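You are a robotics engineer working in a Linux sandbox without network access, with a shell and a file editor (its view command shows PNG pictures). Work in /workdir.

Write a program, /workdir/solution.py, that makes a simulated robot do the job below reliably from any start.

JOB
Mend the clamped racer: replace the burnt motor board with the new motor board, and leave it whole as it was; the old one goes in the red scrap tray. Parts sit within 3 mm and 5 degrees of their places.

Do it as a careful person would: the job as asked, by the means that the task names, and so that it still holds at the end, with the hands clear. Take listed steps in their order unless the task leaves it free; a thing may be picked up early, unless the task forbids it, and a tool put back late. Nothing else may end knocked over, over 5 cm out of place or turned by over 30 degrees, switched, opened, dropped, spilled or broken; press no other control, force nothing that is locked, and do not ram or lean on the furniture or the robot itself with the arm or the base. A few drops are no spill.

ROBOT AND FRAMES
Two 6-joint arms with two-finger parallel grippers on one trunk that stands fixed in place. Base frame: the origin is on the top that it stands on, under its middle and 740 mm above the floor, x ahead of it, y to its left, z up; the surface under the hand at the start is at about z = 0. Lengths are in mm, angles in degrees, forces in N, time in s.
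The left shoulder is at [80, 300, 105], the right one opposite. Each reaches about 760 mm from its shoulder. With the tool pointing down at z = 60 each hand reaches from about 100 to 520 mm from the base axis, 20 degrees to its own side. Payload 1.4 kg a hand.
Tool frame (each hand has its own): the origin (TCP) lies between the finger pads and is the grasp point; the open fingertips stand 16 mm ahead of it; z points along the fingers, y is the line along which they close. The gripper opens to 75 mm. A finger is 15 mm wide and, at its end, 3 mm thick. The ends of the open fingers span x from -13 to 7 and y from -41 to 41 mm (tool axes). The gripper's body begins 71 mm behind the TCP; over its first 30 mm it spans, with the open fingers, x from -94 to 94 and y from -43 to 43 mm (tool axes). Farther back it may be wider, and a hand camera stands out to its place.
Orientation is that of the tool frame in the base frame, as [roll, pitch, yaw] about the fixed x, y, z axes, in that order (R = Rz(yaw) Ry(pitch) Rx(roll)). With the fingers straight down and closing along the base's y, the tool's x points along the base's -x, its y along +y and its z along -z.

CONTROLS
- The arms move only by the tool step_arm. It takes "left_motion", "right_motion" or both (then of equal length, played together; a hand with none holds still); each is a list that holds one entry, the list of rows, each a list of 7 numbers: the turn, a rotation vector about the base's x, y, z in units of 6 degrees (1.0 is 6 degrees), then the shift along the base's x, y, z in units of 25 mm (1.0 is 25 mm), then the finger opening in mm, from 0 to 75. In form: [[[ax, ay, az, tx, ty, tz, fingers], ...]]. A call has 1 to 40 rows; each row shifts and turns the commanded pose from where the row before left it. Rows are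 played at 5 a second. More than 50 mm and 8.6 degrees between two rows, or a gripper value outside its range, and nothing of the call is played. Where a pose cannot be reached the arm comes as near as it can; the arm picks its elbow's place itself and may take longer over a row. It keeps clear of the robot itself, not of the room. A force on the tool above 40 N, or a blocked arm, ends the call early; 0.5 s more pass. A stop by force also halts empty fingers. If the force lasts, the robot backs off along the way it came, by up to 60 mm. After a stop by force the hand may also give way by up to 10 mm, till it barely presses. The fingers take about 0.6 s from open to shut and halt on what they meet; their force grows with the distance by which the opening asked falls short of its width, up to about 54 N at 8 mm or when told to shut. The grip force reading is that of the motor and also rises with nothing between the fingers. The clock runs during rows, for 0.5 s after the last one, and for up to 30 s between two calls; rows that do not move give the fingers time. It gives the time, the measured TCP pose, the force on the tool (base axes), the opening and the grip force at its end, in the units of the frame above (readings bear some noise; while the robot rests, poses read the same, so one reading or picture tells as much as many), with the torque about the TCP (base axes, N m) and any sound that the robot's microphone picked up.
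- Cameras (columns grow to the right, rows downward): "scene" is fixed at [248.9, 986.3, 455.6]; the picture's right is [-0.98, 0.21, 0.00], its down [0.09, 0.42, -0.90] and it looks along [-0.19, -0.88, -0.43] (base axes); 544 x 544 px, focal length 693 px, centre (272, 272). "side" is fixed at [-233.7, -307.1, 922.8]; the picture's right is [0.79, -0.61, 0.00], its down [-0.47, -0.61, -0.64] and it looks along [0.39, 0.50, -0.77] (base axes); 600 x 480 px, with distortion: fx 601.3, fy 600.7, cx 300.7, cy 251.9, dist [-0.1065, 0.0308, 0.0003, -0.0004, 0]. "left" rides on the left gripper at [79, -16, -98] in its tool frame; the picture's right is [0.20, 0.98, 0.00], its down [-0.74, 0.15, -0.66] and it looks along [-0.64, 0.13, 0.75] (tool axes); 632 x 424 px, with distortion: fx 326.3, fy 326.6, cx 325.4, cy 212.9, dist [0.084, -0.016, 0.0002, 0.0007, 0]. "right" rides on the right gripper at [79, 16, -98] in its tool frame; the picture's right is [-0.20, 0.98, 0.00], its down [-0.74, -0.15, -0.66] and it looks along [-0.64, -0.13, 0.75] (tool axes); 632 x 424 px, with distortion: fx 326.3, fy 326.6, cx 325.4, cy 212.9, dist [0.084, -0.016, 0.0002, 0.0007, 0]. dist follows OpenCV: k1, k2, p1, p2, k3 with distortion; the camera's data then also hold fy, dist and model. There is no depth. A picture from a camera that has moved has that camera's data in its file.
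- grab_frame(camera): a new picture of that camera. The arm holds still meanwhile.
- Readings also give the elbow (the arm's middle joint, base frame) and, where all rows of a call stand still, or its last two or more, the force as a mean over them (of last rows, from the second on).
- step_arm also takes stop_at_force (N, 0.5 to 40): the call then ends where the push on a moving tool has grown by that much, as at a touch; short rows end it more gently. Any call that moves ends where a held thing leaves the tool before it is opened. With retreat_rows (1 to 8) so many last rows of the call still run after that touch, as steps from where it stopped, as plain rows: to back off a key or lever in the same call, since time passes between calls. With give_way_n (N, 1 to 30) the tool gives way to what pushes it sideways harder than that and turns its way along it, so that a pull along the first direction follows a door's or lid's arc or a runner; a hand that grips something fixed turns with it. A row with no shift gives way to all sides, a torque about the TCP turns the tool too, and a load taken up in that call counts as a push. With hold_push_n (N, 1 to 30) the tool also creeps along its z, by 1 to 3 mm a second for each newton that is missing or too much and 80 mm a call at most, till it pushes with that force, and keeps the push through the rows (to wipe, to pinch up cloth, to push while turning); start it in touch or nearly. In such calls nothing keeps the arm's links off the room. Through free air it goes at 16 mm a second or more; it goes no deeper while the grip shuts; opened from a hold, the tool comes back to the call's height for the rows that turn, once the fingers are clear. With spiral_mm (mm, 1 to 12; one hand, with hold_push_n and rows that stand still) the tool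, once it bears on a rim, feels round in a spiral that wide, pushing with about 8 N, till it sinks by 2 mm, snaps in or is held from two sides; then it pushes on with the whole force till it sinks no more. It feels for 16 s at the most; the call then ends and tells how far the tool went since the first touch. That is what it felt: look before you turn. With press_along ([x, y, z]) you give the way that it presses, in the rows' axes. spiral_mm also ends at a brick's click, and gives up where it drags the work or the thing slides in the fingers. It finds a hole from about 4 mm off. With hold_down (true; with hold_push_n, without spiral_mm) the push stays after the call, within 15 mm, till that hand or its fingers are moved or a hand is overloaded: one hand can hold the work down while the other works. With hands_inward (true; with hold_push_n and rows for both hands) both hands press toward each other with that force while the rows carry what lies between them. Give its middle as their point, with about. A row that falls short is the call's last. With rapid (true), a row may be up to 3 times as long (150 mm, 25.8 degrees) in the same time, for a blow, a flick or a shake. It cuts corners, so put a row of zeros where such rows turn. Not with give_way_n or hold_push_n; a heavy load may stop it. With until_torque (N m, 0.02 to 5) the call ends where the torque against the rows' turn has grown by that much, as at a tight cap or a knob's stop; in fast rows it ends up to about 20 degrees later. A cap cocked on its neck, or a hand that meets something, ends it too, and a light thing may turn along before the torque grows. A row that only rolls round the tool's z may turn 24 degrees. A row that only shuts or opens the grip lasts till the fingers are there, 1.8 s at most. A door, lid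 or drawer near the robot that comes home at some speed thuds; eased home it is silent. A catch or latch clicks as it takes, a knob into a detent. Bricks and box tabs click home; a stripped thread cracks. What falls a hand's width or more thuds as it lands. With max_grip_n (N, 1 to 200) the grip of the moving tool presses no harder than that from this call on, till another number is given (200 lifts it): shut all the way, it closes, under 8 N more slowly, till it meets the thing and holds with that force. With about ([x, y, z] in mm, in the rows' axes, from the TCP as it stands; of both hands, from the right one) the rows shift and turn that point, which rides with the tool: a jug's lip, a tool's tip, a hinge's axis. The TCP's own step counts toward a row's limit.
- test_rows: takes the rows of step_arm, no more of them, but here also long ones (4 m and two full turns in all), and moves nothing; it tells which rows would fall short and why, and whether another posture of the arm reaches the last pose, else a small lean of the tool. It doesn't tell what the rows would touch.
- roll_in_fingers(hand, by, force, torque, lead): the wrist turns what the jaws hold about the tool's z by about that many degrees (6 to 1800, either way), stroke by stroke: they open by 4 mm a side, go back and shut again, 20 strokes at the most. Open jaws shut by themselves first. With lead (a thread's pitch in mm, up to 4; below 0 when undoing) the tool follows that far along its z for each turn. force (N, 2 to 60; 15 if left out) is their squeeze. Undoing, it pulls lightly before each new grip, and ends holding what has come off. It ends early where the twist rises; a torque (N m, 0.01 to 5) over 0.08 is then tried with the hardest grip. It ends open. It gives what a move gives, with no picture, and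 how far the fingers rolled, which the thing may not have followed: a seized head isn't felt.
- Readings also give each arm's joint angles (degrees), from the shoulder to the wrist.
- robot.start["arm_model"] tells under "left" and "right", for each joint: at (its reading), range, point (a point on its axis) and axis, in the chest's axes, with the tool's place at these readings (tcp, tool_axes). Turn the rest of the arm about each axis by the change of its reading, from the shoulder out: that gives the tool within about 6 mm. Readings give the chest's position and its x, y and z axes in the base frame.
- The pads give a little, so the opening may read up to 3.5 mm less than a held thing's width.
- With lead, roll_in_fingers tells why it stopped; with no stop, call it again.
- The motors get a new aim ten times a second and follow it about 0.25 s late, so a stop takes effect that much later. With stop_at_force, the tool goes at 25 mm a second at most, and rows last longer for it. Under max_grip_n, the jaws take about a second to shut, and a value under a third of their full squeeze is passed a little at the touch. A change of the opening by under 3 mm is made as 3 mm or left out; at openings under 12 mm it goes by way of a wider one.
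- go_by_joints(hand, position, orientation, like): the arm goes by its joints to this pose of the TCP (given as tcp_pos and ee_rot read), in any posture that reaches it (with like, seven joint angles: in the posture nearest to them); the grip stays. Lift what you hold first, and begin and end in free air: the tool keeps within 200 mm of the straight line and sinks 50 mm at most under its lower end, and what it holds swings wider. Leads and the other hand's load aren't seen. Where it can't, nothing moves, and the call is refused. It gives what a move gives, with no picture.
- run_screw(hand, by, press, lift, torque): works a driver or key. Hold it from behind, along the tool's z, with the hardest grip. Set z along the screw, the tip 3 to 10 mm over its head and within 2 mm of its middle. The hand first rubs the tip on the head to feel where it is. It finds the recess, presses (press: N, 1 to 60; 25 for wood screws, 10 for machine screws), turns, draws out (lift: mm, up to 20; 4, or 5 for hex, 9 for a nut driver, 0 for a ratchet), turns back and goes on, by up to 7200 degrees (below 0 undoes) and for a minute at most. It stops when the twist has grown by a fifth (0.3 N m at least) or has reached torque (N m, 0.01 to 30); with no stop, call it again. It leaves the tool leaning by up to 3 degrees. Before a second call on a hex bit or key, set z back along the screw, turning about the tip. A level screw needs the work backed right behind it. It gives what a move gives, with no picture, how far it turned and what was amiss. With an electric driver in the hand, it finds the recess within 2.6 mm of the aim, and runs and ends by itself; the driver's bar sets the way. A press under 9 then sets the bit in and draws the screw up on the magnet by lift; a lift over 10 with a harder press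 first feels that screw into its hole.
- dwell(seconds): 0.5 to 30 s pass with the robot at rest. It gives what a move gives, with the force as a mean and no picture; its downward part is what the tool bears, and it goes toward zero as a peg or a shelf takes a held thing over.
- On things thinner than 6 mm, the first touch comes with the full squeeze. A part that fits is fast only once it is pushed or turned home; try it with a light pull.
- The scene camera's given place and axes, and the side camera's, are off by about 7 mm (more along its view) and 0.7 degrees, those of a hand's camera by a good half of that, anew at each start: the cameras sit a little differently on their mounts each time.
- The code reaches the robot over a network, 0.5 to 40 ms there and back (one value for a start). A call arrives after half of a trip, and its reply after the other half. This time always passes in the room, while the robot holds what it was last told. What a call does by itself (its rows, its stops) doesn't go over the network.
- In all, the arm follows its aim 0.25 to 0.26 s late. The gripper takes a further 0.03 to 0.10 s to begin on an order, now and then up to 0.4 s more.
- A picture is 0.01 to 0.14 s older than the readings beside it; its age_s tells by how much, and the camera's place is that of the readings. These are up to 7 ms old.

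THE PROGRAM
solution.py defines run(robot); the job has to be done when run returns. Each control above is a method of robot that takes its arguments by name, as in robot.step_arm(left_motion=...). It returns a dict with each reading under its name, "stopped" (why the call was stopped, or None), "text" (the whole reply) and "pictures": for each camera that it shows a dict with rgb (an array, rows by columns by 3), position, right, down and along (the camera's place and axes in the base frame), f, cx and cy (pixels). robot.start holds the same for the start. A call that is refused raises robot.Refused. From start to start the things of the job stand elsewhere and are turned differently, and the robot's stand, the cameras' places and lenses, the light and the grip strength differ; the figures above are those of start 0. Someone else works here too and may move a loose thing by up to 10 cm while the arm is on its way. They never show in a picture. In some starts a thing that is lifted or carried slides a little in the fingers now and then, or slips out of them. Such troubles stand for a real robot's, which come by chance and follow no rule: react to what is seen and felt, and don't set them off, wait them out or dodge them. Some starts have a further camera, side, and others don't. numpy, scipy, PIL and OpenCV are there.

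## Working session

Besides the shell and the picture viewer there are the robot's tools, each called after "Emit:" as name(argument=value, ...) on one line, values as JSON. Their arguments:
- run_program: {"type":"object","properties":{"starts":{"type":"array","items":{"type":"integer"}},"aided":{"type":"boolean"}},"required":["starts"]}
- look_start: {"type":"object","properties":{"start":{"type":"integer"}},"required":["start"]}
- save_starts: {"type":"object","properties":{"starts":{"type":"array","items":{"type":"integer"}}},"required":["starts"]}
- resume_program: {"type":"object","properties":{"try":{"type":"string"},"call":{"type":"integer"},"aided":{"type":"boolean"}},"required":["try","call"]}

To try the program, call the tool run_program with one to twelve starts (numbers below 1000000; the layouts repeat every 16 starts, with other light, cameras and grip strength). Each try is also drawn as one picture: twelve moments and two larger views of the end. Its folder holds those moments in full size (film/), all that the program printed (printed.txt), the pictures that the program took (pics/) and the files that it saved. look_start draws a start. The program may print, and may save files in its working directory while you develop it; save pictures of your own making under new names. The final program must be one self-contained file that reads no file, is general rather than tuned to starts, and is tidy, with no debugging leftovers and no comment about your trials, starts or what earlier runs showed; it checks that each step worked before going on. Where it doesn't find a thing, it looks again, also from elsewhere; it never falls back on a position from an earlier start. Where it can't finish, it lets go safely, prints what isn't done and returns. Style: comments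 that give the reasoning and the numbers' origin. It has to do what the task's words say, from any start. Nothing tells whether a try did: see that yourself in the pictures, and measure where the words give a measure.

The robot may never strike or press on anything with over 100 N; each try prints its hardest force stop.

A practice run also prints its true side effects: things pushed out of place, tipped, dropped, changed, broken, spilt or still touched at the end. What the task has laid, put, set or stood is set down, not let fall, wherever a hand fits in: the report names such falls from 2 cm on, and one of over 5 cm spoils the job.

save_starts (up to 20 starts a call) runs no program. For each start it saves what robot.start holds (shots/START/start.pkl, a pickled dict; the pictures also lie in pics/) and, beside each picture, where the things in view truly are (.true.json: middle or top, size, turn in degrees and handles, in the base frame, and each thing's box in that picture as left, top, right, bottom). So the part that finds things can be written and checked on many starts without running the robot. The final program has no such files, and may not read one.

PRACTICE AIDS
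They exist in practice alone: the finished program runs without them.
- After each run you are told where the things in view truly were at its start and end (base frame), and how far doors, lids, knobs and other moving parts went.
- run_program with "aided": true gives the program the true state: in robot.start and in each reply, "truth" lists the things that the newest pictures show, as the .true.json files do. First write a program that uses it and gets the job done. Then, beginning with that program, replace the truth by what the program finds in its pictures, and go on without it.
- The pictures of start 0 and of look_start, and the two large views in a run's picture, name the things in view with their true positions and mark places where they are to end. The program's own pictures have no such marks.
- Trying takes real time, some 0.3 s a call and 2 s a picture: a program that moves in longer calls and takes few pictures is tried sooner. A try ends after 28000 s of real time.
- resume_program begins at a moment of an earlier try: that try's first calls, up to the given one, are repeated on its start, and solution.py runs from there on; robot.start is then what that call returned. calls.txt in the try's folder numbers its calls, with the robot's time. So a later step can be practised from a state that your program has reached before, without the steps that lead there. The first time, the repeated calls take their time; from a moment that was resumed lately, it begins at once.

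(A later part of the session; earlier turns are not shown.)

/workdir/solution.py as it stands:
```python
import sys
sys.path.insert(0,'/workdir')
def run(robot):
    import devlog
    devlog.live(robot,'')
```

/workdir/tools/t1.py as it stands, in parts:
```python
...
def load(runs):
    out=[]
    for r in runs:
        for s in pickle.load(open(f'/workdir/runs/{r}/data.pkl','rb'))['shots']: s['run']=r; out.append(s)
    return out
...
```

```bash
cd /workdir && cat devlog.py mk.py && ls runs | tail -20 && ls runs/014_start22 && head -c 9000 runs/014_start22/log.txt
```

```text
"""dev harness: records replies, logs, replays"""
import sys,pickle,time,glob,traceback,importlib,os
import numpy as np, cv2
sys.path.insert(0,'/workdir')
import sol
np.set_printoptions(precision=1,suppress=True,linewidth=220)
class End(BaseException): pass
def pack(r):
    r=dict(r)
    if r.get('pictures'):
        r['pictures']={k:{**p,'rgb':cv2.imencode('.png',np.asarray(p['rgb'])[...,::-1],[cv2.IMWRITE_PNG_COMPRESSION,1])[1]} for k,p in r['pictures'].items()}
    return r
def unpack(r):
    r=dict(r)
    if r.get('pictures'):
        r['pictures']={k:{**p,'rgb':cv2.imdecode(p['rgb'],1)[...,::-1].copy()} for k,p in r['pictures'].items()}
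    return r
class Refused(Exception): pass
class Proxy:
    def __init__(s,robot,tape=None,upto=10**9):
        s.robot=robot; s.tape=tape; s.upto=upto; s.rec=[]; s.n=0; s.truth={}
        s.start=unpack(tape['start']) if tape else robot.start
        s.Refused=robot.Refused if robot else Refused
    def __getattr__(s,name):
        def call(**kw):
            if s.tape and s.n<min(s.upto,len(s.tape['calls'])):
                n,k,r=s.tape['calls'][s.n]
                if n!=name or k.keys()!=kw.keys(): print('TAPE DIVERGES at',s.n+1,n,name,list(k),list(kw)); raise End()
                s.rec.append((n,k,r)); r=unpack(r)
            elif s.robot is None: raise End()
            else:
                r=getattr(s.robot,name)(**kw); s.rec.append((name,kw,pack(r)))
            s.n+=1
            if 'truth' in r:
                t=r['truth']; t=t['things'] if isinstance(t,dict) else t
                for x in t: s.truth[x['name']]=x
            if name!='grab_frame':
                h='left' if 'left_motion' in kw else 'right'
                extra=[l for l in r['text'].split('\n') if not l.startswith(('left_','right_','time_s','chest','left joints','right joints','stopped'))]
                o={k:v for k,v in kw.items() if 'motion' not in k}
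                rows=np.array(kw[h+'_motion'][0])
                if VERBOSE[0]: print(f"  #{s.n} t{r['time_s']} {h[0]} n{len(rows)} d{rows[:,3:6].sum(0)*25} {o or ''} p{np.array(r[h+'_tcp_pos'])} F{np.array(r[h+'_wrist_force'])} gap {r[h+'_finger_gap']}/{r[h+'_gripper_force']}",(r['stopped'] or '')[:70],[e[:110] for e in extra] or '')
            return r
        return call
VERBOSE=[True]; PX=[None]; JOB=[None]; HOOK={}
def fmt(T): return f"{T[:3,3]} yaw {sol.yaw_of(T):.1f} tilt {sol.tilt_of(T):.1f}"
def instrument():
    if hasattr(sol,'_done'): return
    sol._done=True
    def wrapm(cls,name,before=None,after=None):
        f=getattr(cls,name)
        def g(self,*a,**k):
            if before: before(self,*a,**k)
            r=f(self,*a,**k)
            if after: after(self,r,*a,**k)
            if name in HOOK: HOOK[name](self,r,*a,**k)
            return r
        setattr(cls,name,g)
    J=sol.Job
    wrapm(J,'__init__',after=lambda s,r,*a:JOB.__setitem__(0,s))
    wrapm(sol.Arm,'look',after=lambda s,r:setattr(r,'n',PX[0].n))
    def fit_after(s,r,view,outlines,solids,screens,*a,**k):
        s.view,s.outlines,s.solids,s.screens=view,outlines,solids,screens; s.cam=view.to_camera@s.pose; FITS.append(s); LAST.append(s)
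        if len(FITS)>400: del FITS[0]
    wrapm(sol.Fit,'__init__',after=fit_after)
    def ms():
        o=' '.join(f'{f.match:.2f}/{f.amount:.0f}' for f in LAST); LAST.clear(); return '('+o+')'
    wrapm(sol.Arm,'calibrate_mount',after=lambda s,r,v:print('mount',s.side,sol.difference(s.mount,s.given_mount),ms()))
    def see_after(s,r,view,thing):
        if thing not in s.stack: print(f' see#{view.n}',thing.name,fmt(thing.pose) if r else 'NO',ms())
    wrapm(J,'see',after=see_after)
    wrapm(J,'see_racer',after=lambda s,r,view:print(f' racer#{view.n}',fmt(s.racer.pose) if r else 'NO',ms()))
    wrapm(J,'see_held',after=lambda s,r,view:print(f' held#{view.n}',view.arm.load.in_hand[:3,3],sol.turn_of(view.arm.load.in_hand@sol.pose(axes=sol.DOWN)),'' if r else 'NO',fmt(view.arm.load.pose),ms()))
    wrapm(J,'survey',after=lambda s,r:print('survey done: offsets',s.arms[0].offsets,s.arms[1].offsets,'racer',fmt(s.calibration.racer)))
    wrapm(J,'discover_racer',after=lambda s,r,v:print('discover_racer',r,ms()))
    wrapm(J,'discover',after=lambda s,r,t,v:print('discover',t.name,t.trusted,ms()))
    wrapm(J,'bring',before=lambda s,p,g:print('=== bring',p.name,g))
    wrapm(J,'route',after=lambda s,r,p,g,*a:print(' route',r[0].side,r[1],r[2] if isinstance(r[2],str) else fmt(r[2])))
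    for n in ('pick','mount','set_down','find','line_up','let_go'): wrapm(J,n,before=lambda s,*a,n=n:print('-',n,*[x.name for x in a if hasattr(x,'name')]))
    wrapm(sol.Arm,'lower',after=lambda s,r,*a:print(f' lower -> {r:.1f}'))
    def seat_after(s,r,p,v):
        if s.off_racer(p.pose[:3,3])<30: print(' seat check',p.name,sol.difference(p.pose,s.racer.pose@sol.pose([0,0,p.seat])),p in s.stack)
    wrapm(J,'check_seat',after=seat_after)
FITS=[]; LAST=[]
def go(px,arg=''):
    instrument(); PX[0]=px; t=time.process_time()
    try:
        if 'survey' in arg:
            j=sol.Job(px); j.survey()
        elif 'exp' in arg:
            import exp; exp.run(px)
        else: sol.run(px)
    except End: print('end of tape')
    except Exception: traceback.print_exc(file=sys.stdout)
    j=JOB[0]
    print('calls',px.n,'pics',sum(n=='grab_frame' for n,_,_ in px.rec),'cpu',round(time.process_time()-t,1),'offsets',j.arms[0].offsets,j.arms[1].offsets)
def live(robot,arg=''):
    tape=None; upto=0
    if arg.startswith('resume'):
        _,run,upto=arg.split()[:3]; tape=pickle.load(open(f'/workdir/runs/{run}/tape.pkl','rb')); upto=int(upto)
    px=Proxy(robot,tape,upto)
    out=sys.stdout; sys.stdout=f=open('log.txt','w')
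    try: go(px,arg)
    finally:
        sys.stdout=out; f.close(); pickle.dump(dict(start=pack(px.start),calls=px.rec),open('tape.pkl','wb'))
        L=open('log.txt').read().split('\n')
        print('\n'.join(l[:110] for l in L if 'trying again' in l or l.startswith(('Done','Stopped','Not done','Traceback','EXP','TAPE')) or 'Error' in l)[-700:])
def replay(run,arg='',upto=10**9):
    d=glob.glob(f'/workdir/runs/{run}*')[0]
    go(Proxy(None,pickle.load(open(d+'/tape.pkl','rb')),upto),arg)
def draw(fit,sc=1.5,im=None):
    v=fit.view
    if im is None: im=cv2.resize(v.rgb.astype(np.uint8),None,fx=sc,fy=sc,interpolation=cv2.INTER_CUBIC)
    T=v.place@fit.cam
    for o in fit.outlines:
        P,px,n,_=sol.trace(v,o,T); ok=v.shows(sol.apply(T,P),fit.screens+sol.planes_of(fit.solids,T))
        if not ok.any(): continue
        t,w=sol.find_edges(v,o,px[ok],n[ok],2)
        for u,g in zip(px[ok],(sol.length(t-px[ok])<1.3)&(w>0.2)):
            cv2.circle(im,tuple(((u+0.5)*sc*16-8).astype(int).tolist()),12,(0,255,255) if g else (255,0,255),-1,cv2.LINE_AA,4)
    return im
def save(im,f='/tmp/m.png'): cv2.imwrite(f,np.ascontiguousarray(im)[...,::-1])
if __name__=='__main__':
    if '-q' in sys.argv: VERBOSE[0]=False
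    replay(sys.argv[1],' '.join(sys.argv[2:]))
import sys,glob
s=''.join(open(f).read() for f in sorted(glob.glob('/workdir/src/[a-f]_*.py')))
open('/workdir/sol.py','w').write(s)
if 'final' in sys.argv: open('/workdir/solution.py','w').write(s)
else:
    arg=' '.join(sys.argv[1:])
    open('/workdir/solution.py','w').write(f"import sys\nsys.path.insert(0,'/workdir')\ndef run(robot):\n    import devlog\n    devlog.live(robot,{arg!r})\n")
010_start1
010_start3
011_start0
011_start15
012_start0
013_start17
013_start18
013_start19
013_start20
013_start21
013_start22
013_start25
013_start26
013_start27
013_start28
013_start29
013_start30
014_start0
014_start15
014_start22
calls.txt
film
film.png
log.txt
pics
printed.txt
solution.py
tape.pkl
  #1 t3.4 l n13 d[-172.1   34.5   41.9]  p[228.9 330.2 160.2] F[ 0.7 -0.1 -1.2] gap 75.0/0.1  
  #3 t8.5 l n22 d[ -4.4  40.6 -20.2]  p[223.5 371.2 140.7] F[1.1 0.1 1.2] gap 75.0/0.0  
  #5 t10.9 l n9 d[ -23.7 -121.7   -0.5]  p[199.  250.  139.6] F[0.8 0.4 2. ] gap 75.0/0.1  
  #7 t14.6 l n15 d[ -50.3 -120.4   40.8]  p[145.4 128.4 178.3] F[ 0.4  1.5 -1.3] gap 75.0/0.0  
  #9 t19.8 l n23 d[ 53.5  41.5 -18.2]  p[200.1 167.6 161.4] F[ 1.4 -0.4  0.1] gap 75.0/0.0  
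mount left [ 7.3 -1.4 -5.5  0.   0.1 -0. ] (0.86/132 0.90/138 0.84/128 0.86/132 0.97/149)
  #11 t24.7 l n20 d[ 24.9 153.1 -31.1]  p[222.6 324.1 130.8] F[ 0.1 -0.7  0.1] gap 75.0/0.1  
  #12 t27.9 r n13 d[-171.6  -34.4   36.5]  p[ 227.  -328.9  160.1] F[ 2.6 -0.5  1.7] gap 75.0/0.0  
  #14 t32.9 r n22 d[ -1.8 -40.7 -20.5]  p[ 225.  -372.3  140.3] F[2.2 1.6 1.6] gap 75.0/0.1  
  #16 t35.4 r n9 d[-24.6 121.6  -0.5]  p[ 199.3 -249.9  140.5] F[ 1.1 -0.3  0.4] gap 75.0/0.0  
  #18 t39.0 r n15 d[-48.6 119.8  39.1]  p[ 150.3 -130.1  176.7] F[-1.  -1.3 -1. ] gap 75.0/0.1  
  #20 t44.2 r n23 d[ 50.8 -40.  -17.2]  p[ 202.  -166.9  163. ] F[2.  1.1 0.5] gap 75.0/0.0  
mount right [-5.9 -1.7  3.6  0.3  0.1 -0.3] (0.97/172 0.97/173 0.91/162 0.68/121 0.94/168)
 racer#6 [201.7  60.2  -1.3] yaw -1.1 tilt 0.4 (0.73/52 0.12/7 0.55/110 0.99/94 0.90/358 0.29/23 0.09/6 0.76/40 0.04/5 0.41/80 0.66/23 0.04/3 0.68/152 0.68/152 0.68/152 0.68/152 0.68/152 0.68/152)
 racer#17 NO (0.53/103 0.53/103 0.53/103 0.53/103 0.53/103 0.53/103)
 racer#19 [206.8  60.7   0. ] yaw 0.0 tilt 0.0 (0.75/155 0.19/39 0.75/155 0.75/155 0.64/130 0.75/155)
discover_racer True ()
  #22 t52.9 r n20 d[  23.9 -153.5  -32.3]  p[ 223.8 -323.1  131.6] F[-0.3 -0.3 -0.6] gap 75.0/0.1  
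  #23 t58.1 l n23 d[  -1.9 -249.9   -0. ]  p[221.1  77.9 128.9] F[-1.   2.1 -1. ] gap 75.0/0.1  
 racer#24 [208.2  59.1   0.6] yaw -0.1 tilt 0.4 (0.96/405)
  #25 t61.4 l n13 d[-31.    1.9   2.9]  p[190.1  74.8 131.3] F[-0.9  0.1 -0.7] gap 75.0/0.0  
 racer#26 [206.9  60.4   0.4] yaw 0.4 tilt 0.2 (0.95/430)
  #27 t64.8 l n13 d[-10.3 -22.7   1.5]  p[179.9  51.4 132.3] F[ 1.3 -1.8  0.7] gap 75.0/0.0  
 racer#28 [206.2  58.1   0.2] yaw 0.2 tilt 0.2 (0.94/462)
 see#4 scrap tray [198.3 356.6  -1.5] yaw 0.0 tilt 1.3 (0.94/121 0.87/141 1.00/82 1.00/42 0.87/141)
discover scrap tray True ()
 see#17 new motor board [  66.2 -149.6   -0.5] yaw 163.8 tilt 0.3 (0.48/36 0.87/125 0.57/75 0.87/125)
discover new motor board True ()
survey done: offsets [-0.3  0.4  0.1 -0.1  0.7  0.9] [-0.8 -0.   0.2  0.3 -0.5 -0.2] racer [207.5  59.    0. ] yaw 0.1 tilt 0.0
=== bring canopy on the table
 route left 0 [236. 204.   0.] yaw -59.8 tilt 0.0
- pick canopy
  #29 t70.3 l n4 d[23.6  6.1 15.9]  p[202.1  59.5 149. ] F[-1.7  0.5 -0.1] gap 72.0/0.1  
 racer#30 [206.7  59.   -0.1] yaw 0.2 tilt 0.3 (0.96/412)
  #31 t72.1 l n4 d[  1.7  -1.2 -46.5]  p[204.3  57.  105.5] F[-0.2  0.  -0.4] gap 72.0/0.0  
  #32 t72.8 l n1 d[-0.1  1.  -3.2]  p[204.1  57.5 101.4] F[-0.5  0.6  0.5] gap 72.0/0.1  
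 racer#33 [206.4  58.6  -0.2] yaw 0.1 tilt 0.3 (0.96/528)
  #34 t75.3 l n8 d[ -0.3  -0.1 -30.9] {'stop_at_force': 8} p[205.2  58.1  70.8] F[-0.6  0.2  0.5] gap 72.0/0.0  
 lower -> 0.6
  #35 t76.6 l n3 d[0. 0. 0.]  p[204.9  56.8  70.9] F[ 0.8 -0.5  2.4] gap 53.2/55.0  
  #36 t78.8 l n8 d[-0.2  0.2 39.1] {'stop_at_force': 20} p[203.1  59.8 102.3] F[-0.4  1.  -2.2] gap 53.2/54.7  ['heard: pop']
  #37 t79.7 l n2 d[ 1.6 -2.8  7.7] {'stop_at_force': 20} p[204.1  57.1 109.4] F[ 0.4  1.4 -1.5] gap 53.2/54.9  
 route left 0 [236. 204.   0.] yaw -59.9 tilt 0.0
- set_down
  #38 t83.8 l n16 d[ 31.3 143.6  -3. ]  p[239.1 198.9 111.6] F[ 1.6 -2.   1.5] gap 53.2/54.8  
  #39 t85.1 l n4 d[ -3.4   1.6 -56.9]  p[235.3 200.3  58.7] F[-0.1  1.2  0.5] gap 53.2/54.4  
  #40 t87.7 l n11 d[  0.6   0.  -41. ] {'stop_at_force': 5} p[234.7 200.8  29.9] F[ 0.4  0.3 -0.3] gap 53.2/54.9 stopped in row 10 (left hand): the force on the tool changed by as muc 
 lower -> 0.2
- let_go
  #41 t89.1 l n3 d[0. 0. 0.]  p[235.  201.   29.9] F[ 0.2 -0.1  0.8] gap 72.0/0.0  
  #42 t91.0 l n7 d[-0.4  0.3 74. ]  p[233.8 202.1  99.5] F[-0.3  1.3 -0.3] gap 72.0/0.1  
- find canopy
 see#43 canopy [235.4 205.4  -1.5] yaw -59.9 tilt 0.6 (1.00/140)
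=== bring flight controller on the table
 route left 0 [316. 236.   0.] yaw 15.1 tilt 0.0
- pick flight controller
  #44 t95.5 l n16 d[ -30.9 -144.9   35.7]  p[204.6  58.1 138.3] F[-0.2  1.4  0. ] gap 58.0/0.0  
 racer#45 [206.1  58.3  -0.1] yaw -0.1 tilt 0.1 (0.96/411)
  #46 t97.4 l n5 d[ -1.7  -1.  -48. ]  p[202.8  56.   94.1] F[ 1.4 -0.6  1.7] gap 58.0/0.1  
  #47 t98.1 l n1 d[ 0.2  1.2 -3.9]  p[203.3  56.8  89.4] F[0.7 0.  1.5] gap 58.0/0.0  
 racer#48 [206.7  58.   -0. ] yaw 0.0 tilt 0.4 (0.96/566)
  #49 t99.8 l n4 d[  0.3   0.2 -14. ] {'stop_at_force': 8} p[203.4  56.   75. ] F[-0.4  0.   0.7] gap 58.0/0.1  
 lower -> -0.4
  #50 t101.2 l n3 d[0. 0. 0.]  p[203.2  56.4  73.7] F[0.9 0.  0.6] gap 38.9/54.6  
  #51 t102.9 l n6 d[-0.1  0.1 26.3] {'stop_at_force': 20} p[202.4  57.7  94. ] F[-0.2  0.4 -1.5] gap 38.9/54.7  
  #52 t103.8 l n2 d[ 0.7 -1.2  6. ] {'stop_at_force': 20} p[203.1  57.3 100.7] F[-0.5 -0.1 -0.7] gap 38.9/55.3  
 route left 0 [316. 236.   0.] yaw 15.0 tilt 0.0
- set_down
  #53 t107.2 l n12 d[111.4 175.7 -16. ]  p[314.3 231.2  90.9] F[-1.3 -0.6  1.7] gap 38.9/54.7  
  #54 t108.6 l n4 d[  0.4   1.7 -45.2]  p[315.6 232.1  45.5] F[ 0.2 -0.2  0.5] gap 38.9/55.5  
  #55 t111.2 l n10 d[ -0.6   0.8 -36.8] {'stop_at_force': 5} p[315.2 233.   17.6] F[-0.1 -0.2 -0.1] gap 38.9/55.2 stopped in row 10 (left hand): the force on the tool changed by as muc 
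 lower -> -3.1
- let_go
  #56 t112.6 l n3 d[0. 0. 0.]  p[315.  232.8  17.6] F[-0.3  0.   0.5] gap 58.0/0.0  
  #57 t114.2 l n5 d[-0.4  0.1 57. ]  p[312.2 234.2  69.8] F[-1.   0.2 -1.2] gap 58.0/0.1  
- find flight controller
 see#58 flight controller [316.  237.6  -1.9] yaw 15.4 tilt 0.7 (1.00/150 0.13/20)
=== bring burnt motor board in the tray
 route left 0 [198.2 367.6   4. ] yaw -14.9 tilt 0.0
- pick burnt motor board
  #59 t115.5 l n1 d[-0.1  0.  12.2]  p[313.6 233.6  81.9] F[-0.1  0.7 -1.3] gap 60.8/0.0  
  #60 t118.4 l n12 d[-110.3 -176.5   43.5]  p[205.3  57.5 129.8] F[0.2 0.8 0.2] gap 60.8/0.0  
 racer#61 [206.5  58.4   0.2] yaw -0.1 tilt 0.2 (0.86/357)
  #62 t120.3 l n5 d[ -2.4  -0.6 -49.3]  p[201.8  56.   84.5] F[ 1.  -1.3  1.4] gap 60.8/0.0  
  #63 t121.0 l n1 d[ 1.2  0.9 -4.1]  p[202.7  57.   78.8] F[-1.3  1.6  0. ] gap 60.8/0.1  
 racer#64 [207.1  58.2  -0.4] yaw -0.0 tilt 0.2 (0.88/491)
  #65 t122.7 l n4 d[  1.   -0.7 -13.6] {'stop_at_force': 8} p[204.   55.3  66.4] F[-0.3 -0.2  0.4] gap 60.8/0.1  
  #66 t123.4 l n1 d[-0.4  1.1 -1.6] {'stop_at_force': 8} p[203.8  55.7  63.6] F[-0.4 -0.2 -0.1] gap 60.8/0.0  
 lower -> -1.2
  #67 t124.8 l n3 d[0. 0. 0.]  p[203.5  56.4  63.4] F[-0.6 -0.1  2.5] gap 40.9/54.7  
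  #68 t126.9 l n8 d[-0.1  0.2 35.6] {'stop_at_force': 20} p[201.5  58.   91.5] F[ 0.5 -0.7 -1.7] gap 40.9/55.5  
  #69 t127.9 l n2 d[ 1.9 -1.4  7.5] {'stop_at_force': 20} p[204.   56.7  99.3] F[ 0.2  0.2 -0.6] gap 40.9/55.0  
 route left 0 [198.3 368.    4. ] yaw -15.0 tilt 0.0
  #70 t133.3 l n24 d[-29.9 298.6  31.2]  p[173.9 354.7 133.1] F[-1.1 -1.2 -1.2] gap 40.9/54.8  
 see#71 scrap tray [195.1 356.5  -0.3] yaw 0.1 tilt 1.0 (0.90/92)
 route left 0 [195.1 366.5   4. ] yaw -15.0 tilt 0.0
- set_down
  #72 t135.0 l n4 d[ 22.6   9.  -76.1]  p[199.1 363.8  61.3] F[0.5 0.3 0.9] gap 40.9/54.6  
  #73 t135.7 l n1 d[ -2.6  -0.1 -14. ]  p[196.2 363.   47.4] F[2.1 1.  0.8] gap 40.9/54.4  
  #74 t138.0 l n10 d[  0.5   0.8 -37.1] {'stop_at_force': 5} p[197.5 363.5  23.1] F[-1.6  0.8 -1.3] gap 40.9/54.9 stopped in row 9 (left hand): the force on the tool changed by as much 
 lower -> 0.8
- let_go
  #75 t139.4 l n3 d[0. 0. 0.]  p[197.  363.7  23.1] F[ 0.6  0.6 -0.2] gap 59.9/0.1  
  #76 t140.9 l n5 d[-0.3 -0.1 57. ]  p[194.9 362.8  74.9] F[-0.4  0.2 -0.4] gap 59.9/0.0  
- find burnt motor board
 see#77 burnt motor board [195.1 367.7   4.9] yaw -14.8 tilt 3.9 (0.94/106)
=== bring new motor board on the racer
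 route right 180 [108. -84.   0.] yaw -120.0 tilt 0.0
- pick new motor board
  #78 t143.6 l n7 d[ 29.6 -46.2  56.1]  p[223.8 317.7 133.4] F[-1.5  0.5 -0.4] gap 75.0/0.1  
  #79 t147.6 r n29 d[-157.7  175.1  -52.7]  p[ 134.3 -223.5  102.3] F[ 1.4 -0.4 -0.3] gap 59.9/0.2  ["right hand out of reach, approached as far as the arm can: row 17 (row 17: the arm would meet the robot's body"]
  #80 t151.2 r n15 d[-68.2  75.5 -23.4]  p[  66.2 -149.    78.9] F[0.1 0.6 0.7] gap 59.9/0.0  
 see#81 new motor board [  66.9 -147.3    0.4] yaw 163.7 tilt 0.4 (0.94/221)
  #82 t152.9 r n4 d[  1.2   3.6 -43.7]  p[  67.  -144.6   48.2] F[0.2 0.2 0.7] gap 59.9/0.0  ["right hand out of reach, approached as far as the arm can: row 4 (row 4: the arm would meet the robot's body; "]
  #83 t153.7 r n2 d[  0.3  -0.9 -12.9]  p[  67.  -144.6   48.1] F[0.9 1.3 0.6] gap 59.9/0.0  ["right hand out of reach, approached as far as the arm can: row 1 (row 1: the arm would meet th
```

```bash
cd /workdir && python - <<'E'
import pickle
t=pickle.load(open('runs/014_start22/tape.pkl','rb'))
for n in (79,82,83):
    print(t['calls'][n-1][2]['text'],'\n')
print(t['start'].keys())
import pprint; pprint.pprint(t['start']['arm_model'])
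E
echo; sed -n '/=== bring new/,$p' runs/014_start0/log.txt | cut -c1-230
```

```text
time_s: 147.6
left_tcp_pos: [224.0, 317.7, 133.5]
left_ee_rot: [-179.3, 0.9, 178.7]
left_wrist_force: [0.1, 1.3, -1.2]
left_moment: [-0.01, -0.01, -0.04]
left_finger_gap: 75.0
left_gripper_force: 0.1
left_joint angles: [-5.2, -14.6, 0.0, 115.2, 78.6, 89.2, -6.5]
left_elbow: [13.9, 296.1, 361.2]
right_tcp_pos: [134.3, -223.5, 102.3]
right_ee_rot: [179.8, 0.8, 171.3]
right_wrist_force: [1.4, -0.4, -0.3]
right_moment: [0.01, -0.01, 0.04]
right_finger_gap: 59.9
right_gripper_force: 0.2
right_joint angles: [31.1, -31.6, 0.0, 132.3, 78.5, 90.4, 39.8]
right_elbow: [-41.1, -360.8, 329.9]
right hand out of reach, approached as far as the arm can: row 17 (row 17: the arm would meet the robot's body; short by 3.0 mm and 0.0 degrees)
right joints allow a turn about the tool's z of: [10.0, -50.0]
chest position: [-0.3, -0.0, 105.0]
chest axes: [[1.0, 0.0, 0.0], [0.0, 1.0, 0.0], [0.0, 0.0, 1.0]] 

time_s: 152.9
left_tcp_pos: [224.2, 317.6, 133.7]
left_ee_rot: [-179.3, 0.9, 178.7]
left_wrist_force: [-1.6, 0.1, -1.0]
left_moment: [0.01, 0.0, -0.03]
left_finger_gap: 75.0
left_gripper_force: 0.1
left_joint angles: [-5.1, -14.6, 0.0, 115.1, 78.6, 89.2, -6.4]
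left_elbow: [13.9, 296.1, 361.2]
right_tcp_pos: [67.0, -144.6, 48.2]
right_ee_rot: [179.4, 0.5, 164.3]
right_wrist_force: [0.2, 0.2, 0.7]
right_moment: [-0.05, -0.02, 0.02]
right_finger_gap: 59.9
right_gripper_force: 0.0
right_joint angles: [71.5, -26.5, 0.0, 142.3, 63.6, 90.4, 87.3]
right_elbow: [28.9, -393.1, 341.0]
right hand out of reach, approached as far as the arm can: row 4 (row 4: the arm would meet the robot's body; short by 12.0 mm and 0.0 degrees)
right joints allow a turn about the tool's z of: [0.0, -100.0]
chest position: [-0.3, -0.0, 105.0]
chest axes: [[1.0, 0.0, 0.0], [0.0, 1.0, 0.0], [0.0, 0.0, 1.0]] 

time_s: 153.7
left_tcp_pos: [224.3, 317.5, 133.7]
left_ee_rot: [-179.3, 0.9, 178.7]
left_wrist_force: [-0.8, 0.1, -1.0]
left_moment: [-0.02, 0.01, -0.01]
left_finger_gap: 75.0
left_gripper_force: 0.1
left_joint angles: [-5.1, -14.6, 0.0, 115.1, 78.6, 89.2, -6.4]
left_elbow: [13.9, 296.1, 361.2]
right_tcp_pos: [67.0, -144.6, 48.1]
right_ee_rot: [179.4, 0.5, 164.3]
right_wrist_force: [0.9, 1.3, 0.6]
right_moment: [-0.01, -0.01, 0.02]
right_finger_gap: 59.9
right_gripper_force: 0.0
right_joint angles: [71.5, -26.5, 0.0, 142.3, 63.6, 90.4, 87.3]
right_elbow: [28.9, -393.1, 341.0]
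right hand out of reach, approached as far as the arm can: row 1 (row 1: the arm would meet the robot's body; short by 6.0 mm and 0.0 degrees)
right joints allow a turn about the tool's z of: [0.0, -100.0]
chest position: [-0.3, -0.0, 105.0]
chest axes: [[1.0, 0.0, 0.0], [0.0, 1.0, 0.0], [0.0, 0.0, 1.0]] 

dict_keys(['stopped', 'text', 'time_s', 'left_tcp_pos', 'left_ee_rot', 'left_wrist_force', 'left_moment', 'left_finger_gap', 'left_gripper_force', 'left_joint angles', 'left_elbow', 'right_tcp_pos', 'right_ee_rot', 'right_wrist_force', 'right_moment', 'right_finger_gap', 'right_gripper_force', 'right_joint angles', 'right_elbow', 'chest position', 'chest axes', 'pictures', 'arm_model'])
{'left': {'at': [0.49, 25.35, 0.0, 75.21, 80.36, 89.6, 0.49],
          'axis': [[0.0, 0.0, -1.0],
                   [0.0086, 1.0, 0.0],
                   [0.0, 0.0, 0.0],
                   [0.0086, 1.0, 0.0],
                   [0.0086, 1.0, 0.0],
                   [0.9998, -0.0086, -0.016],
                   [0.0161, 0.0069, 0.9998]],
          'point': [[60.0, 300.0, -40.9],
                    [80.0, 299.8, 0.0],
                    [80.0, 299.8, 0.0],
                    [193.0, 298.8, 238.6],
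                    [444.8, 296.7, 252.7],
                    [483.2, 296.3, 178.1],
                    [443.1, 296.4, 143.4]],
          'range': [[-148.0, 173.0],
                    [-88.0, 118.0],
                    [0.0, 0.0],
                    [2.0, 175.0],
                    [-88.0, 88.0],
                    [2.0, 178.0],
                    [-118.0, 118.0]],
          'slides': [False, False, False, False, False, False, False],
          'tcp': [397.0, 295.5, 13.2],
          'tool_axes': [[-0.9999, 0.0001, 0.0161],
                        [0.0, 1.0, -0.0069],
                        [-0.0161, -0.0069, -0.9998]]},
 'right': {'at': [0.48, 25.77, 0.0, 73.49, 82.08, 89.59, 0.52],
           'axis': [[0.0, 0.0, 1.0],
                    [-0.0084, 1.0, 0.0],
                    [0.0, 0.0, 0.0],
                    [-0.0084, 1.0, 0.0],
                    [-0.0084, 1.0, 0.0],
                    [-0.9997, -0.0084, 0.0233],
                    [-0.0234, 0.007, -0.9997]],
           'point': [[60.0, -300.0, -40.9],
                     [80.0, -299.8, 0.0],
                     [80.0, -299.8, 0.0],
                     [194.8, -298.8, 237.8],
                     [446.2, -296.7, 257.6],
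                     [484.0, -296.4, 182.7],
                     [443.7, -296.5, 148.3]],
           'range': [[-148.0, 173.0],
                     [-88.0, 118.0],
                     [0.0, 0.0],
                     [2.0, 175.0],
                     [-88.0, 88.0],
                     [2.0, 178.0],
                     [-118.0, 118.0]],
           'slides': [False, False, False, False, False, False, False],
           'tcp': [396.6, -295.6, 18.4],
           'tool_axes': [[-0.9997, 0.0006, 0.0234],
                         [0.0008, 1.0, 0.007],
                         [-0.0234, 0.007, -0.9997]]}}

=== bring new motor board on the racer
 route left 270 [188.  12.   0.] yaw -14.7 tilt 0.0
- pick new motor board
  #79 t146.4 l n23 d[ -45.1 -427.7   21.6]  p[152.   22.2 102.5] F[-0.4  3.7 -0.6] gap 60.0/0.2  
  #80 t147.4 l n2 d[ -1.9  -2.6 -25.1]  p[151.3  18.2  81. ] F[-0.2  0.2  1.7] gap 60.0/0.1  
 see#81 new motor board [155.2  14.7   2.9] yaw -4.6 tilt 0.7 (0.96/219)
  #82 t149.3 l n4 d[ -2.4  -0.7 -44.9]  p[149.3  17.4  36.4] F[-0.4  2.3 -0.7] gap 60.0/0.1  
 see#83 new motor board [155.1  12.9   1.3] yaw -4.7 tilt 0.9 (0.90/253)
  #84 t151.0 l n4 d[ -1.3  -0.7 -15.5] {'stop_at_force': 8} p[147.9  16.7  20.7] F[-0.2  0.8  0.6] gap 60.0/0.2  
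 lower -> 0.2
  #85 t152.5 l n3 d[0. 0. 0.]  p[147.2  16.1  20.5] F[0.3 0.9 2.3] gap 41.0/54.0  
 route left 270 [188.  -4.   0.] yaw -29.8 tilt 0.0
- set_down
  #86 t154.4 l n5 d[ 0.  -0.1 68.8]  p[147.4  19.1  79.2] F[ 1.1  1.2 -1.7] gap 41.0/54.0  
  #87 t155.1 l n1 d[-0.2 -3.1 10.1]  p[147.3  15.8  89.8] F[ 0.6  0.9 -0.8] gap 41.0/54.0  
  #88 t156.6 l n5 d[ 34.5 -15.6 -12.5]  p[178.3   0.8  84.1] F[-1.6  1.8 -1.6] gap 41.0/53.9  
  #89 t157.8 l n3 d[  3.5  -0.5 -40.3]  p[182.3  -3.3  47.8] F[-0.6  0.2  0.5] gap 41.0/54.0  
  #90 t160.1 l n11 d[ -0.5   3.6 -40.9] {'stop_at_force': 5} p[182.4   0.1  21.5] F[0.7 0.2 0. ] gap 41.0/53.9 stopped in row 9 (left hand): the force on the tool changed by as much 
  #91 t161.4 l n4 d[ -0.6   0.2 -14.6] {'stop_at_force': 5} p[183.3  -1.3  20.7] F[ 0.7  0.6 -0.3] gap 41.0/53.8 stopped in row 4 (left hand): the force on the tool changed by as much 
 lower -> 1.9
- let_go
  #92 t162.8 l n3 d[0. 0. 0.]  p[182.5  -0.3  20.8] F[-0.8  1.1 -0.4] gap 60.0/0.0  
  #93 t164.3 l n5 d[ 0.  -0.1 57. ]  p[182.6   0.5  71.4] F[ 0.1 -0.3 -1.3] gap 60.0/0.1  
- find new motor board
 see#94 new motor board [190.8  -5.2   2.2] yaw -30.1 tilt 0.5 (0.97/234)
 route left 0 on the racer
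- pick new motor board
  #95 t168.2 l n15 d[ 0.8 -3.5 11.2]  p[184.1  -6.4  85.6] F[ 0.3 -2.   0.7] gap 60.0/0.0  
 see#96 new motor board [190.8  -5.    1. ] yaw -29.8 tilt 0.8 (0.97/225)
  #97 t170.2 l n5 d[ -0.2   3.8 -48.8]  p[185.4  -0.2  41.5] F[ 0.2 -0.8  0.3] gap 60.0/0.1  
  #98 t170.9 l n1 d[-1.2 -2.2 -4.6]  p[183.7  -2.   39.5] F[-2.2  2.6  0.7] gap 60.0/0.1  
  #99 t171.7 l n1 d[ 0.5 -0.4 -2.6]  p[183.2  -0.9  34.1] F[-0.9  1.  -0.6] gap 60.0/0.1  
 see#100 new motor board [189.4  -5.7   0.5] yaw -30.0 tilt 1.6 (0.97/258)
  #101 t173.3 l n4 d[ -0.6  -2.5 -12.9] {'stop_at_force': 8} p[184.8  -5.3  23.5] F[-1.  -0.3  0. ] gap 60.0/0.0  
  #102 t174.1 l n1 d[-2.   2.3 -2.1] {'stop_at_force': 8} p[183.6  -3.6  20.7] F[ 0.4 -0.8  0.1] gap 60.0/0.0  
 lower -> -0.7
  #103 t175.4 l n3 d[0. 0. 0.]  p[183.2  -3.3  20.7] F[-0.5  1.9  1. ] gap 41.0/53.9  
 route left 0 on the racer
- mount
  #104 t176.8 l n4 d[-0.   0.  50.5]  p[181.9   0.1  61.8] F[-0.4 -0.4 -1. ] gap 41.0/54.1  
  #105 t177.6 l n1 d[ 1.3 -3.4  9.4]  p[184.   -3.8  71.5] F[ 1.2 -2.1 -1.1] gap 41.0/53.6  
  #106 t179.9 l n8 d[ 21.7 165.9  33.9]  p[205.  158.1 110.6] F[ 2.7 -1.   0.8] gap 41.0/53.7  
- line_up
 held#107 [ 1.5 -0.  18.2] [ 0.7 -0.9  0.1]  [210.5 158.5  91.6] yaw -0.1 tilt 2.2 (0.94/231)
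 racer#107 [211.3 161.3  -0.4] yaw 0.3 tilt 0.0 (0.94/331)
  #108 t181.9 l n6 d[  1.4   2.3 -20.9] {'stop_at_force': 8} p[206.7 162.3  91.8] F[ 0.3 -0.6 -0.6] gap 41.0/54.6  
 held#109 [ 1.5 -0.1 18.1] [ 0.9 -1.1  0.1]  [211.6 163.1  72.8] yaw 0.3 tilt 0.5 (0.94/231)
 racer#109 [211.  161.6  -0.6] yaw 0.3 tilt 0.4 (0.94/363)
  #110 t182.8 l n1 d[-0.1 -1.3 -2.4] {'stop_at_force': 8} p[205.9 161.2  89.5] F[0.5 0.6 0.6] gap 41.0/54.1  
 held#111 [ 1.5 -0.1 18.1] [ 0.9 -1.   0.1]  [211.  162.   70.7] yaw 0.4 tilt 0.2 (0.94/231)
 racer#111 [210.3 160.8  -0.5] yaw 0.0 tilt 0.2 (0.93/365)
  #112 t183.8 l n1 d[-0.5 -1.  -0.2] {'stop_at_force': 8} p[204.9 160.6  87.8] F[-0.7  0.6 -0.4] gap 41.0/53.9  
 held#113 [ 1.2 -0.  18.2] [ 0.7 -1.5  0.1]  [210.3 161.7  68.5] yaw 0.0 tilt 0.5 (0.95/238)
 racer#113 [210.2 161.   -0.5] yaw 0.0 tilt 0.3 (0.94/383)
  #114 t184.7 l n1 d[ 0.3 -0.3  2. ] {'stop_at_force': 8} p[205.  160.4  87.9] F[ 0.   0.6 -0.5] gap 41.0/53.2  
 held#115 [ 1.3 -0.1 18.2] [ 0.7 -1.3  0.2]  [210.  161.4  68.5] yaw 0.1 tilt 0.4 (0.95/235)
 racer#115 [210.3 161.2  -0.7] yaw 0.2 tilt 0.3 (0.94/388)
  #116 t185.7 l n1 d[0.5 0.1 1.8] {'stop_at_force': 8} p[205.  160.5  88. ] F[ 0.2 -0.5 -0.5] gap 41.0/54.7  
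  #117 t188.3 l n10 d[  0.2   0.1 -37.4] {'stop_at_force': 5} p[204.9 160.5  63.3] F[-0.1  0.  -0.7] gap 41.0/53.6 stopped in row 10 (left hand): the force on the tool changed by as muc 
 lower -> 0.7
- let_go
  #118 t189.6 l n3 d[0. 0. 0.]  p[204.7 160.3  63.4] F[-0.6 -0.4  0.4] gap 60.0/0.0  
  #119 t191.2 l n5 d[ 0.  -0.  56.9]  p[205.5 160.3 116. ] F[-0.9  0.2 -0.8] gap 60.0/0.1  
- find new motor board
 see#120 new motor board [210.3 162.2  44. ] yaw 0.4 tilt 0.6 (0.99/221)
 racer#120 [210.5 162.1  -0.3] yaw 0.3 tilt 0.3 (0.92/294)
 seat check new motor board [-0.3  0.1  0.3 -0.1  0.2  0.1] True
=== bring flight controller on the racer
 route left 0 on the racer
- pick flight controller
  #121 t194.4 l n10 d[-149.2  -34.2  -34.3]  p[ 57.5 125.4  88.1] F[0.4 0.  1. ] gap 57.0/0.1  
 see#122 flight controller [ 61.8 121.2   1.4] yaw -30.1 tilt 0.8 (1.00/159)
  #123 t196.3 l n5 d[ -1.   -0.1 -51.9]  p[ 56.6 125.7  35.8] F[ 0.8 -0.1  1.4] gap 57.0/0.0  
 see#124 flight controller [ 61.8 121.6   1.3] yaw -30.0 tilt 0.7 (1.00/194)
  #125 t197.9 l n4 d[ -0.2  -0.2 -14.8] {'stop_at_force': 8} p[ 56.5 123.2  21. ] F[-0.5  1.   1.9] gap 57.0/0.1  
 lower -> -0.4
  #126 t199.3 l n3 d[0. 0. 0.]  p[ 56.7 123.9  20.2] F[ 0.4 -0.2  1.9] gap 39.1/53.7  
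 route left 0 on the racer
- mount
  #127 t200.6 l n4 d[ 0.  -0.  57.5]  p[ 56.7 126.2  73.5] F[ 0.  -0.7 -1.1] gap 39.1/54.1  
  #128 t203.2 l n10 d[148.2  35.4  32.8]  p[203.3 160.7 107.6] F[-1.2 -0.1 -0.4] gap 39.1/53.8  
- line_up
 held#129 [ 1.5 -0.1 17.5] [ 1.1  0.5 -0.3]  [208.9 161.4  89.1] yaw 0.6 tilt 1.4 (0.99/174)
 racer#129 [210.7 162.   -0.5] yaw 0.3 tilt 0.4 (0.94/442)
  #130 t204.9 l n5 d[  2.2   0.4 -18.6] {'stop_at_force': 8} p[205.7 159.7  92.1] F[-1.8  1.  -0.1] gap 39.1/53.8  
 held#131 [ 1.4 -0.1 17.6] [ 1.3  0.4 -0.2]  [211.1 160.6  73.3] yaw 0.2 tilt 0.7 (0.99/175)
 racer#131 [210.6 161.7  -1. ] yaw 0.1 tilt 0.4 (0.94/453)
  #132 t205.9 l n1 d[-0.1  1.3 -3.4] {'stop_at_force': 8} p[206.7 160.6  89.1] F[ 0.2 -0.6 -0.2] gap 39.1/53.7  
 held#133 [ 1.4 -0.1 17.6] [ 1.2  0.4 -0.2]  [212.2 161.5  70.5] yaw 0.0 tilt 0.3 (0.99/174)
 racer#133 [210.3 161.   -0.9] yaw 0.0 tilt 0.4 (0.90/446)
  #134 t206.8 l n1 d[-1.5 -0.1 -0.4] {'stop_at_force': 8} p[206.2 160.5  88. ] F[-0.4  0.9  0.4] gap 39.1/54.7  
 held#135 [ 1.5 -0.1 17.5] [ 1.2  0.5 -0.2]  [211.2 161.8  69.7] yaw 0.1 tilt 0.1 (0.99/175)
 racer#135 [210.  161.2  -0.7] yaw -0.0 tilt 0.5 (0.90/443)
  #136 t208.3 l n8 d[ -1.   -0.2 -28.4] {'stop_at_force': 5} p[204.2 162.4  85.3] F[0.2 0.2 0.3] gap 39.1/54.2 stopped in row 4 (left hand): the force on the tool changed by as much 
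  #137 t209.5 l n7 d[  0.6  -1.7 -25.4] {'stop_at_force': 5} p[203.1 162.8  85.5] F[-0.5  0.7 -0.1] gap 39.1/53.8 stopped in row 3 (left hand): the force on the tool changed by as much 
 lower -> 13.6
  #138 t216.3 l n2 d[0. 0. 0.] {'hold_push_n': 6, 'spiral_mm': 4} p[204.6 159.8  72.2] F[ 0.7  0.3 -0.1] gap 39.1/53.8 stopped in row 2 (left hand): it sank and bears again, or is held from ['the left tool went since the first tou
- let_go
  #139 t217.6 l n3 d[0. 0. 0.]  p[204.7 159.9  72.2] F[-0.3 -0.3  0.4] gap 58.1/0.1  
  #140 t219.1 l n5 d[-0.  0. 57.]  p[204.6 160.7 124.9] F[-0.9 -0.3 -1.6] gap 58.1/0.1  
- find flight controller
 see#141 flight controller [210.  161.5  54. ] yaw 0.1 tilt 0.3 (0.99/161)
 racer#141 [210.3 162.   -0.3] yaw 0.2 tilt 0.3 (0.88/292)
 seat check flight controller [-0.5 -0.6  0.4  0.  -0.  -0.1] True
=== bring canopy on the racer
 route left 0 on the racer
- pick canopy
  #142 t224.2 l n19 d[ 12.6 152.7 -22. ]  p[218.1 312.  108.3] F[ 1.  -1.5  0.6] gap 71.8/0.0  
 see#143 canopy [224.8 318.3  -2.2] yaw -44.8 tilt 1.1 (1.00/145 0.57/47)
  #144 t226.5 l n5 d[ -1.5   1.6 -50.4]  p[217.5 312.6  59.5] F[-0.1 -0.4  1.9] gap 71.8/0.0  
  #145 t227.2 l n1 d[-0.4  1.7 -1.9]  p[216.8 313.9  57.2] F[-0.3  0.   0.3] gap 71.8/0.0  
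 see#146 canopy [225.2 317.8  -1.8] yaw -44.7 tilt 1.5 (1.00/179)
  #147 t230.0 l n8 d[  0.2  -0.7 -30.9] {'stop_at_force': 8} p[215.8 313.5  25.1] F[-0.5  0.1  1. ] gap 71.8/0.1  
 lower -> -0.9
  #148 t231.3 l n3 d[0. 0. 0.]  p[215.5 313.8  24.5] F[0.6 0.9 1.3] gap 53.2/54.1  
 route left 0 on the racer
- mount
  #149 t232.9 l n5 d[ 0. -0. 61.]  p[213.1 313.9  80.8] F[-0.2 -0.4 -0.7] gap 53.2/53.7  
  #150 t233.7 l n1 d[ 2.4 -0.1  4.7]  p[216.3 313.9  85.3] F[ 1.1  0.8 -1.7] gap 53.2/53.3  
  #151 t237.8 l n18 d[ -13.1 -152.4   29.5]  p[203.5 161.2 117.1] F[-0.9  1.2 -1.1] gap 53.2/53.6  
- line_up
 held#152 [-1.5  0.2 26.6] [-0.1  2.9  0.2]  [212.  162.1  89.7] yaw -0.7 tilt 2.4 (0.86/136)
 racer#152 [210.4 161.3  -0.3] yaw 0.0 tilt 0.1 (0.91/297)
  #153 t239.5 l n5 d[ -2.5  -0.6 -18.4] {'stop_at_force': 8} p[202.4 160.3  99.7] F[1.8 0.  0. ] gap 53.2/54.0  
 held#154 [-1.4  0.6 26.5] [-0.7  3.1 -0.4]  [211.6 161.5  72.9] yaw 0.9 tilt 1.3 (0.87/139)
 racer#154 [210.9 160.6  -0.3] yaw 0.0 tilt 0.3 (0.94/346)
  #155 t241.5 l n6 d[ -1.   -0.1 -21.4] {'stop_at_force': 6} p[201.1 160.9  78.4] F[ 1.7 -1.2  0. ] gap 53.2/53.6  
 lower -> -0.3
- line_up
 held#156 [-1.5  0.2 26.4] [-0.1  2.7 -0. ]  [210.9 161.3  51.5] yaw -0.2 tilt 0.5 (0.94/149)
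 racer#156 [210.6 160.1  -0.5] yaw -0.0 tilt 0.3 (0.97/383)
  #157 t242.6 l n2 d[-0.  -1.1 -3.9] {'stop_at_force': 8} p[201.4 158.8  77. ] F[1.2 0.4 0.4] gap 53.2/53.3  
 held#158 [-1.5  0.3 26.4] [-0.2  2.7 -0.1]  [211.4 159.1  50.2] yaw -0.1 tilt 0.8 (0.92/147)
 racer#158 [211.1 160.1  -1. ] yaw -0.0 tilt 0.3 (0.97/369)
  #159 t243.5 l n1 d[-0.1  1.  -3.1] {'stop_at_force': 8} p[201.3 159.8  72.5] F[ 0.1  0.4 -0.3] gap 53.2/53.9  
 held#160 [-1.3  0.6 26.3] [-0.9  2.9 -0.7]  [210.6 160.9  45.6] yaw 0.6 tilt 0.9 (0.88/141)
 racer#160 [211.3 160.7  -1.1] yaw 0.0 tilt 0.3 (0.98/379)
  #161 t245.0 l n5 d[  0.5   0.4 -18.7] {'stop_at_force': 5} p[201.  160.1  67.4] F[ 0.8 -0.6 -0.2] gap 53.2/53.8 stopped in row 4 (left hand): the force on the tool changed by as much 
  #162 t246.0 l n4 d[  0.6   0.3 -13.5] {'stop_at_force': 5} p[201.3 160.5  67.4] F[ 0.4  0.6 -0.6] gap 53.2/54.0 stopped in row 2 (left hand): the force on the tool changed by as much 
 lower -> 1.6
  #163 t247.7 l n6 d[0. 0. 0.] {'hold_push_n': 15} p[201.4 160.1  65.8] F[ 2.  -1.3 14.2] gap 53.2/53.7  
- let_go
  #164 t249.1 l n3 d[0. 0. 0.]  p[201.9 159.7  54.9] F[ 0.7 -0.2  1.5] gap 72.2/0.0  
  #165 t251.0 l n7 d[ 0.  -0.  73.9]  p[200.2 161.3 122.1] F[ 0.   0.5 -1.1] gap 72.2/0.1  
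- find canopy
 see#166 canopy [211.4 161.1  40.8] yaw 0.2 tilt 0.3 (0.17/8 0.97/153)
 racer#166 [210.4 161.    0. ] yaw 0.1 tilt 0.5 (0.98/271)
 seat check canopy [ 0.8 -0.   0.7  0.2 -0.1  0.1] True
  #167 t255.4 l n14 d[ 18.9 153.    8.1]  p[218.5 313.6 133.3] F[-1.3 -0.8 -0.7] gap 74.9/0.0  
Done: the new motor board is in the racer, the burnt one in the tray.
calls 167 pics 49 cpu 23.1 offsets [-0.   0.4 -0.4 -1.1  1.  -2.4] [-0. -0.  0. -0. -0.  0.]
```

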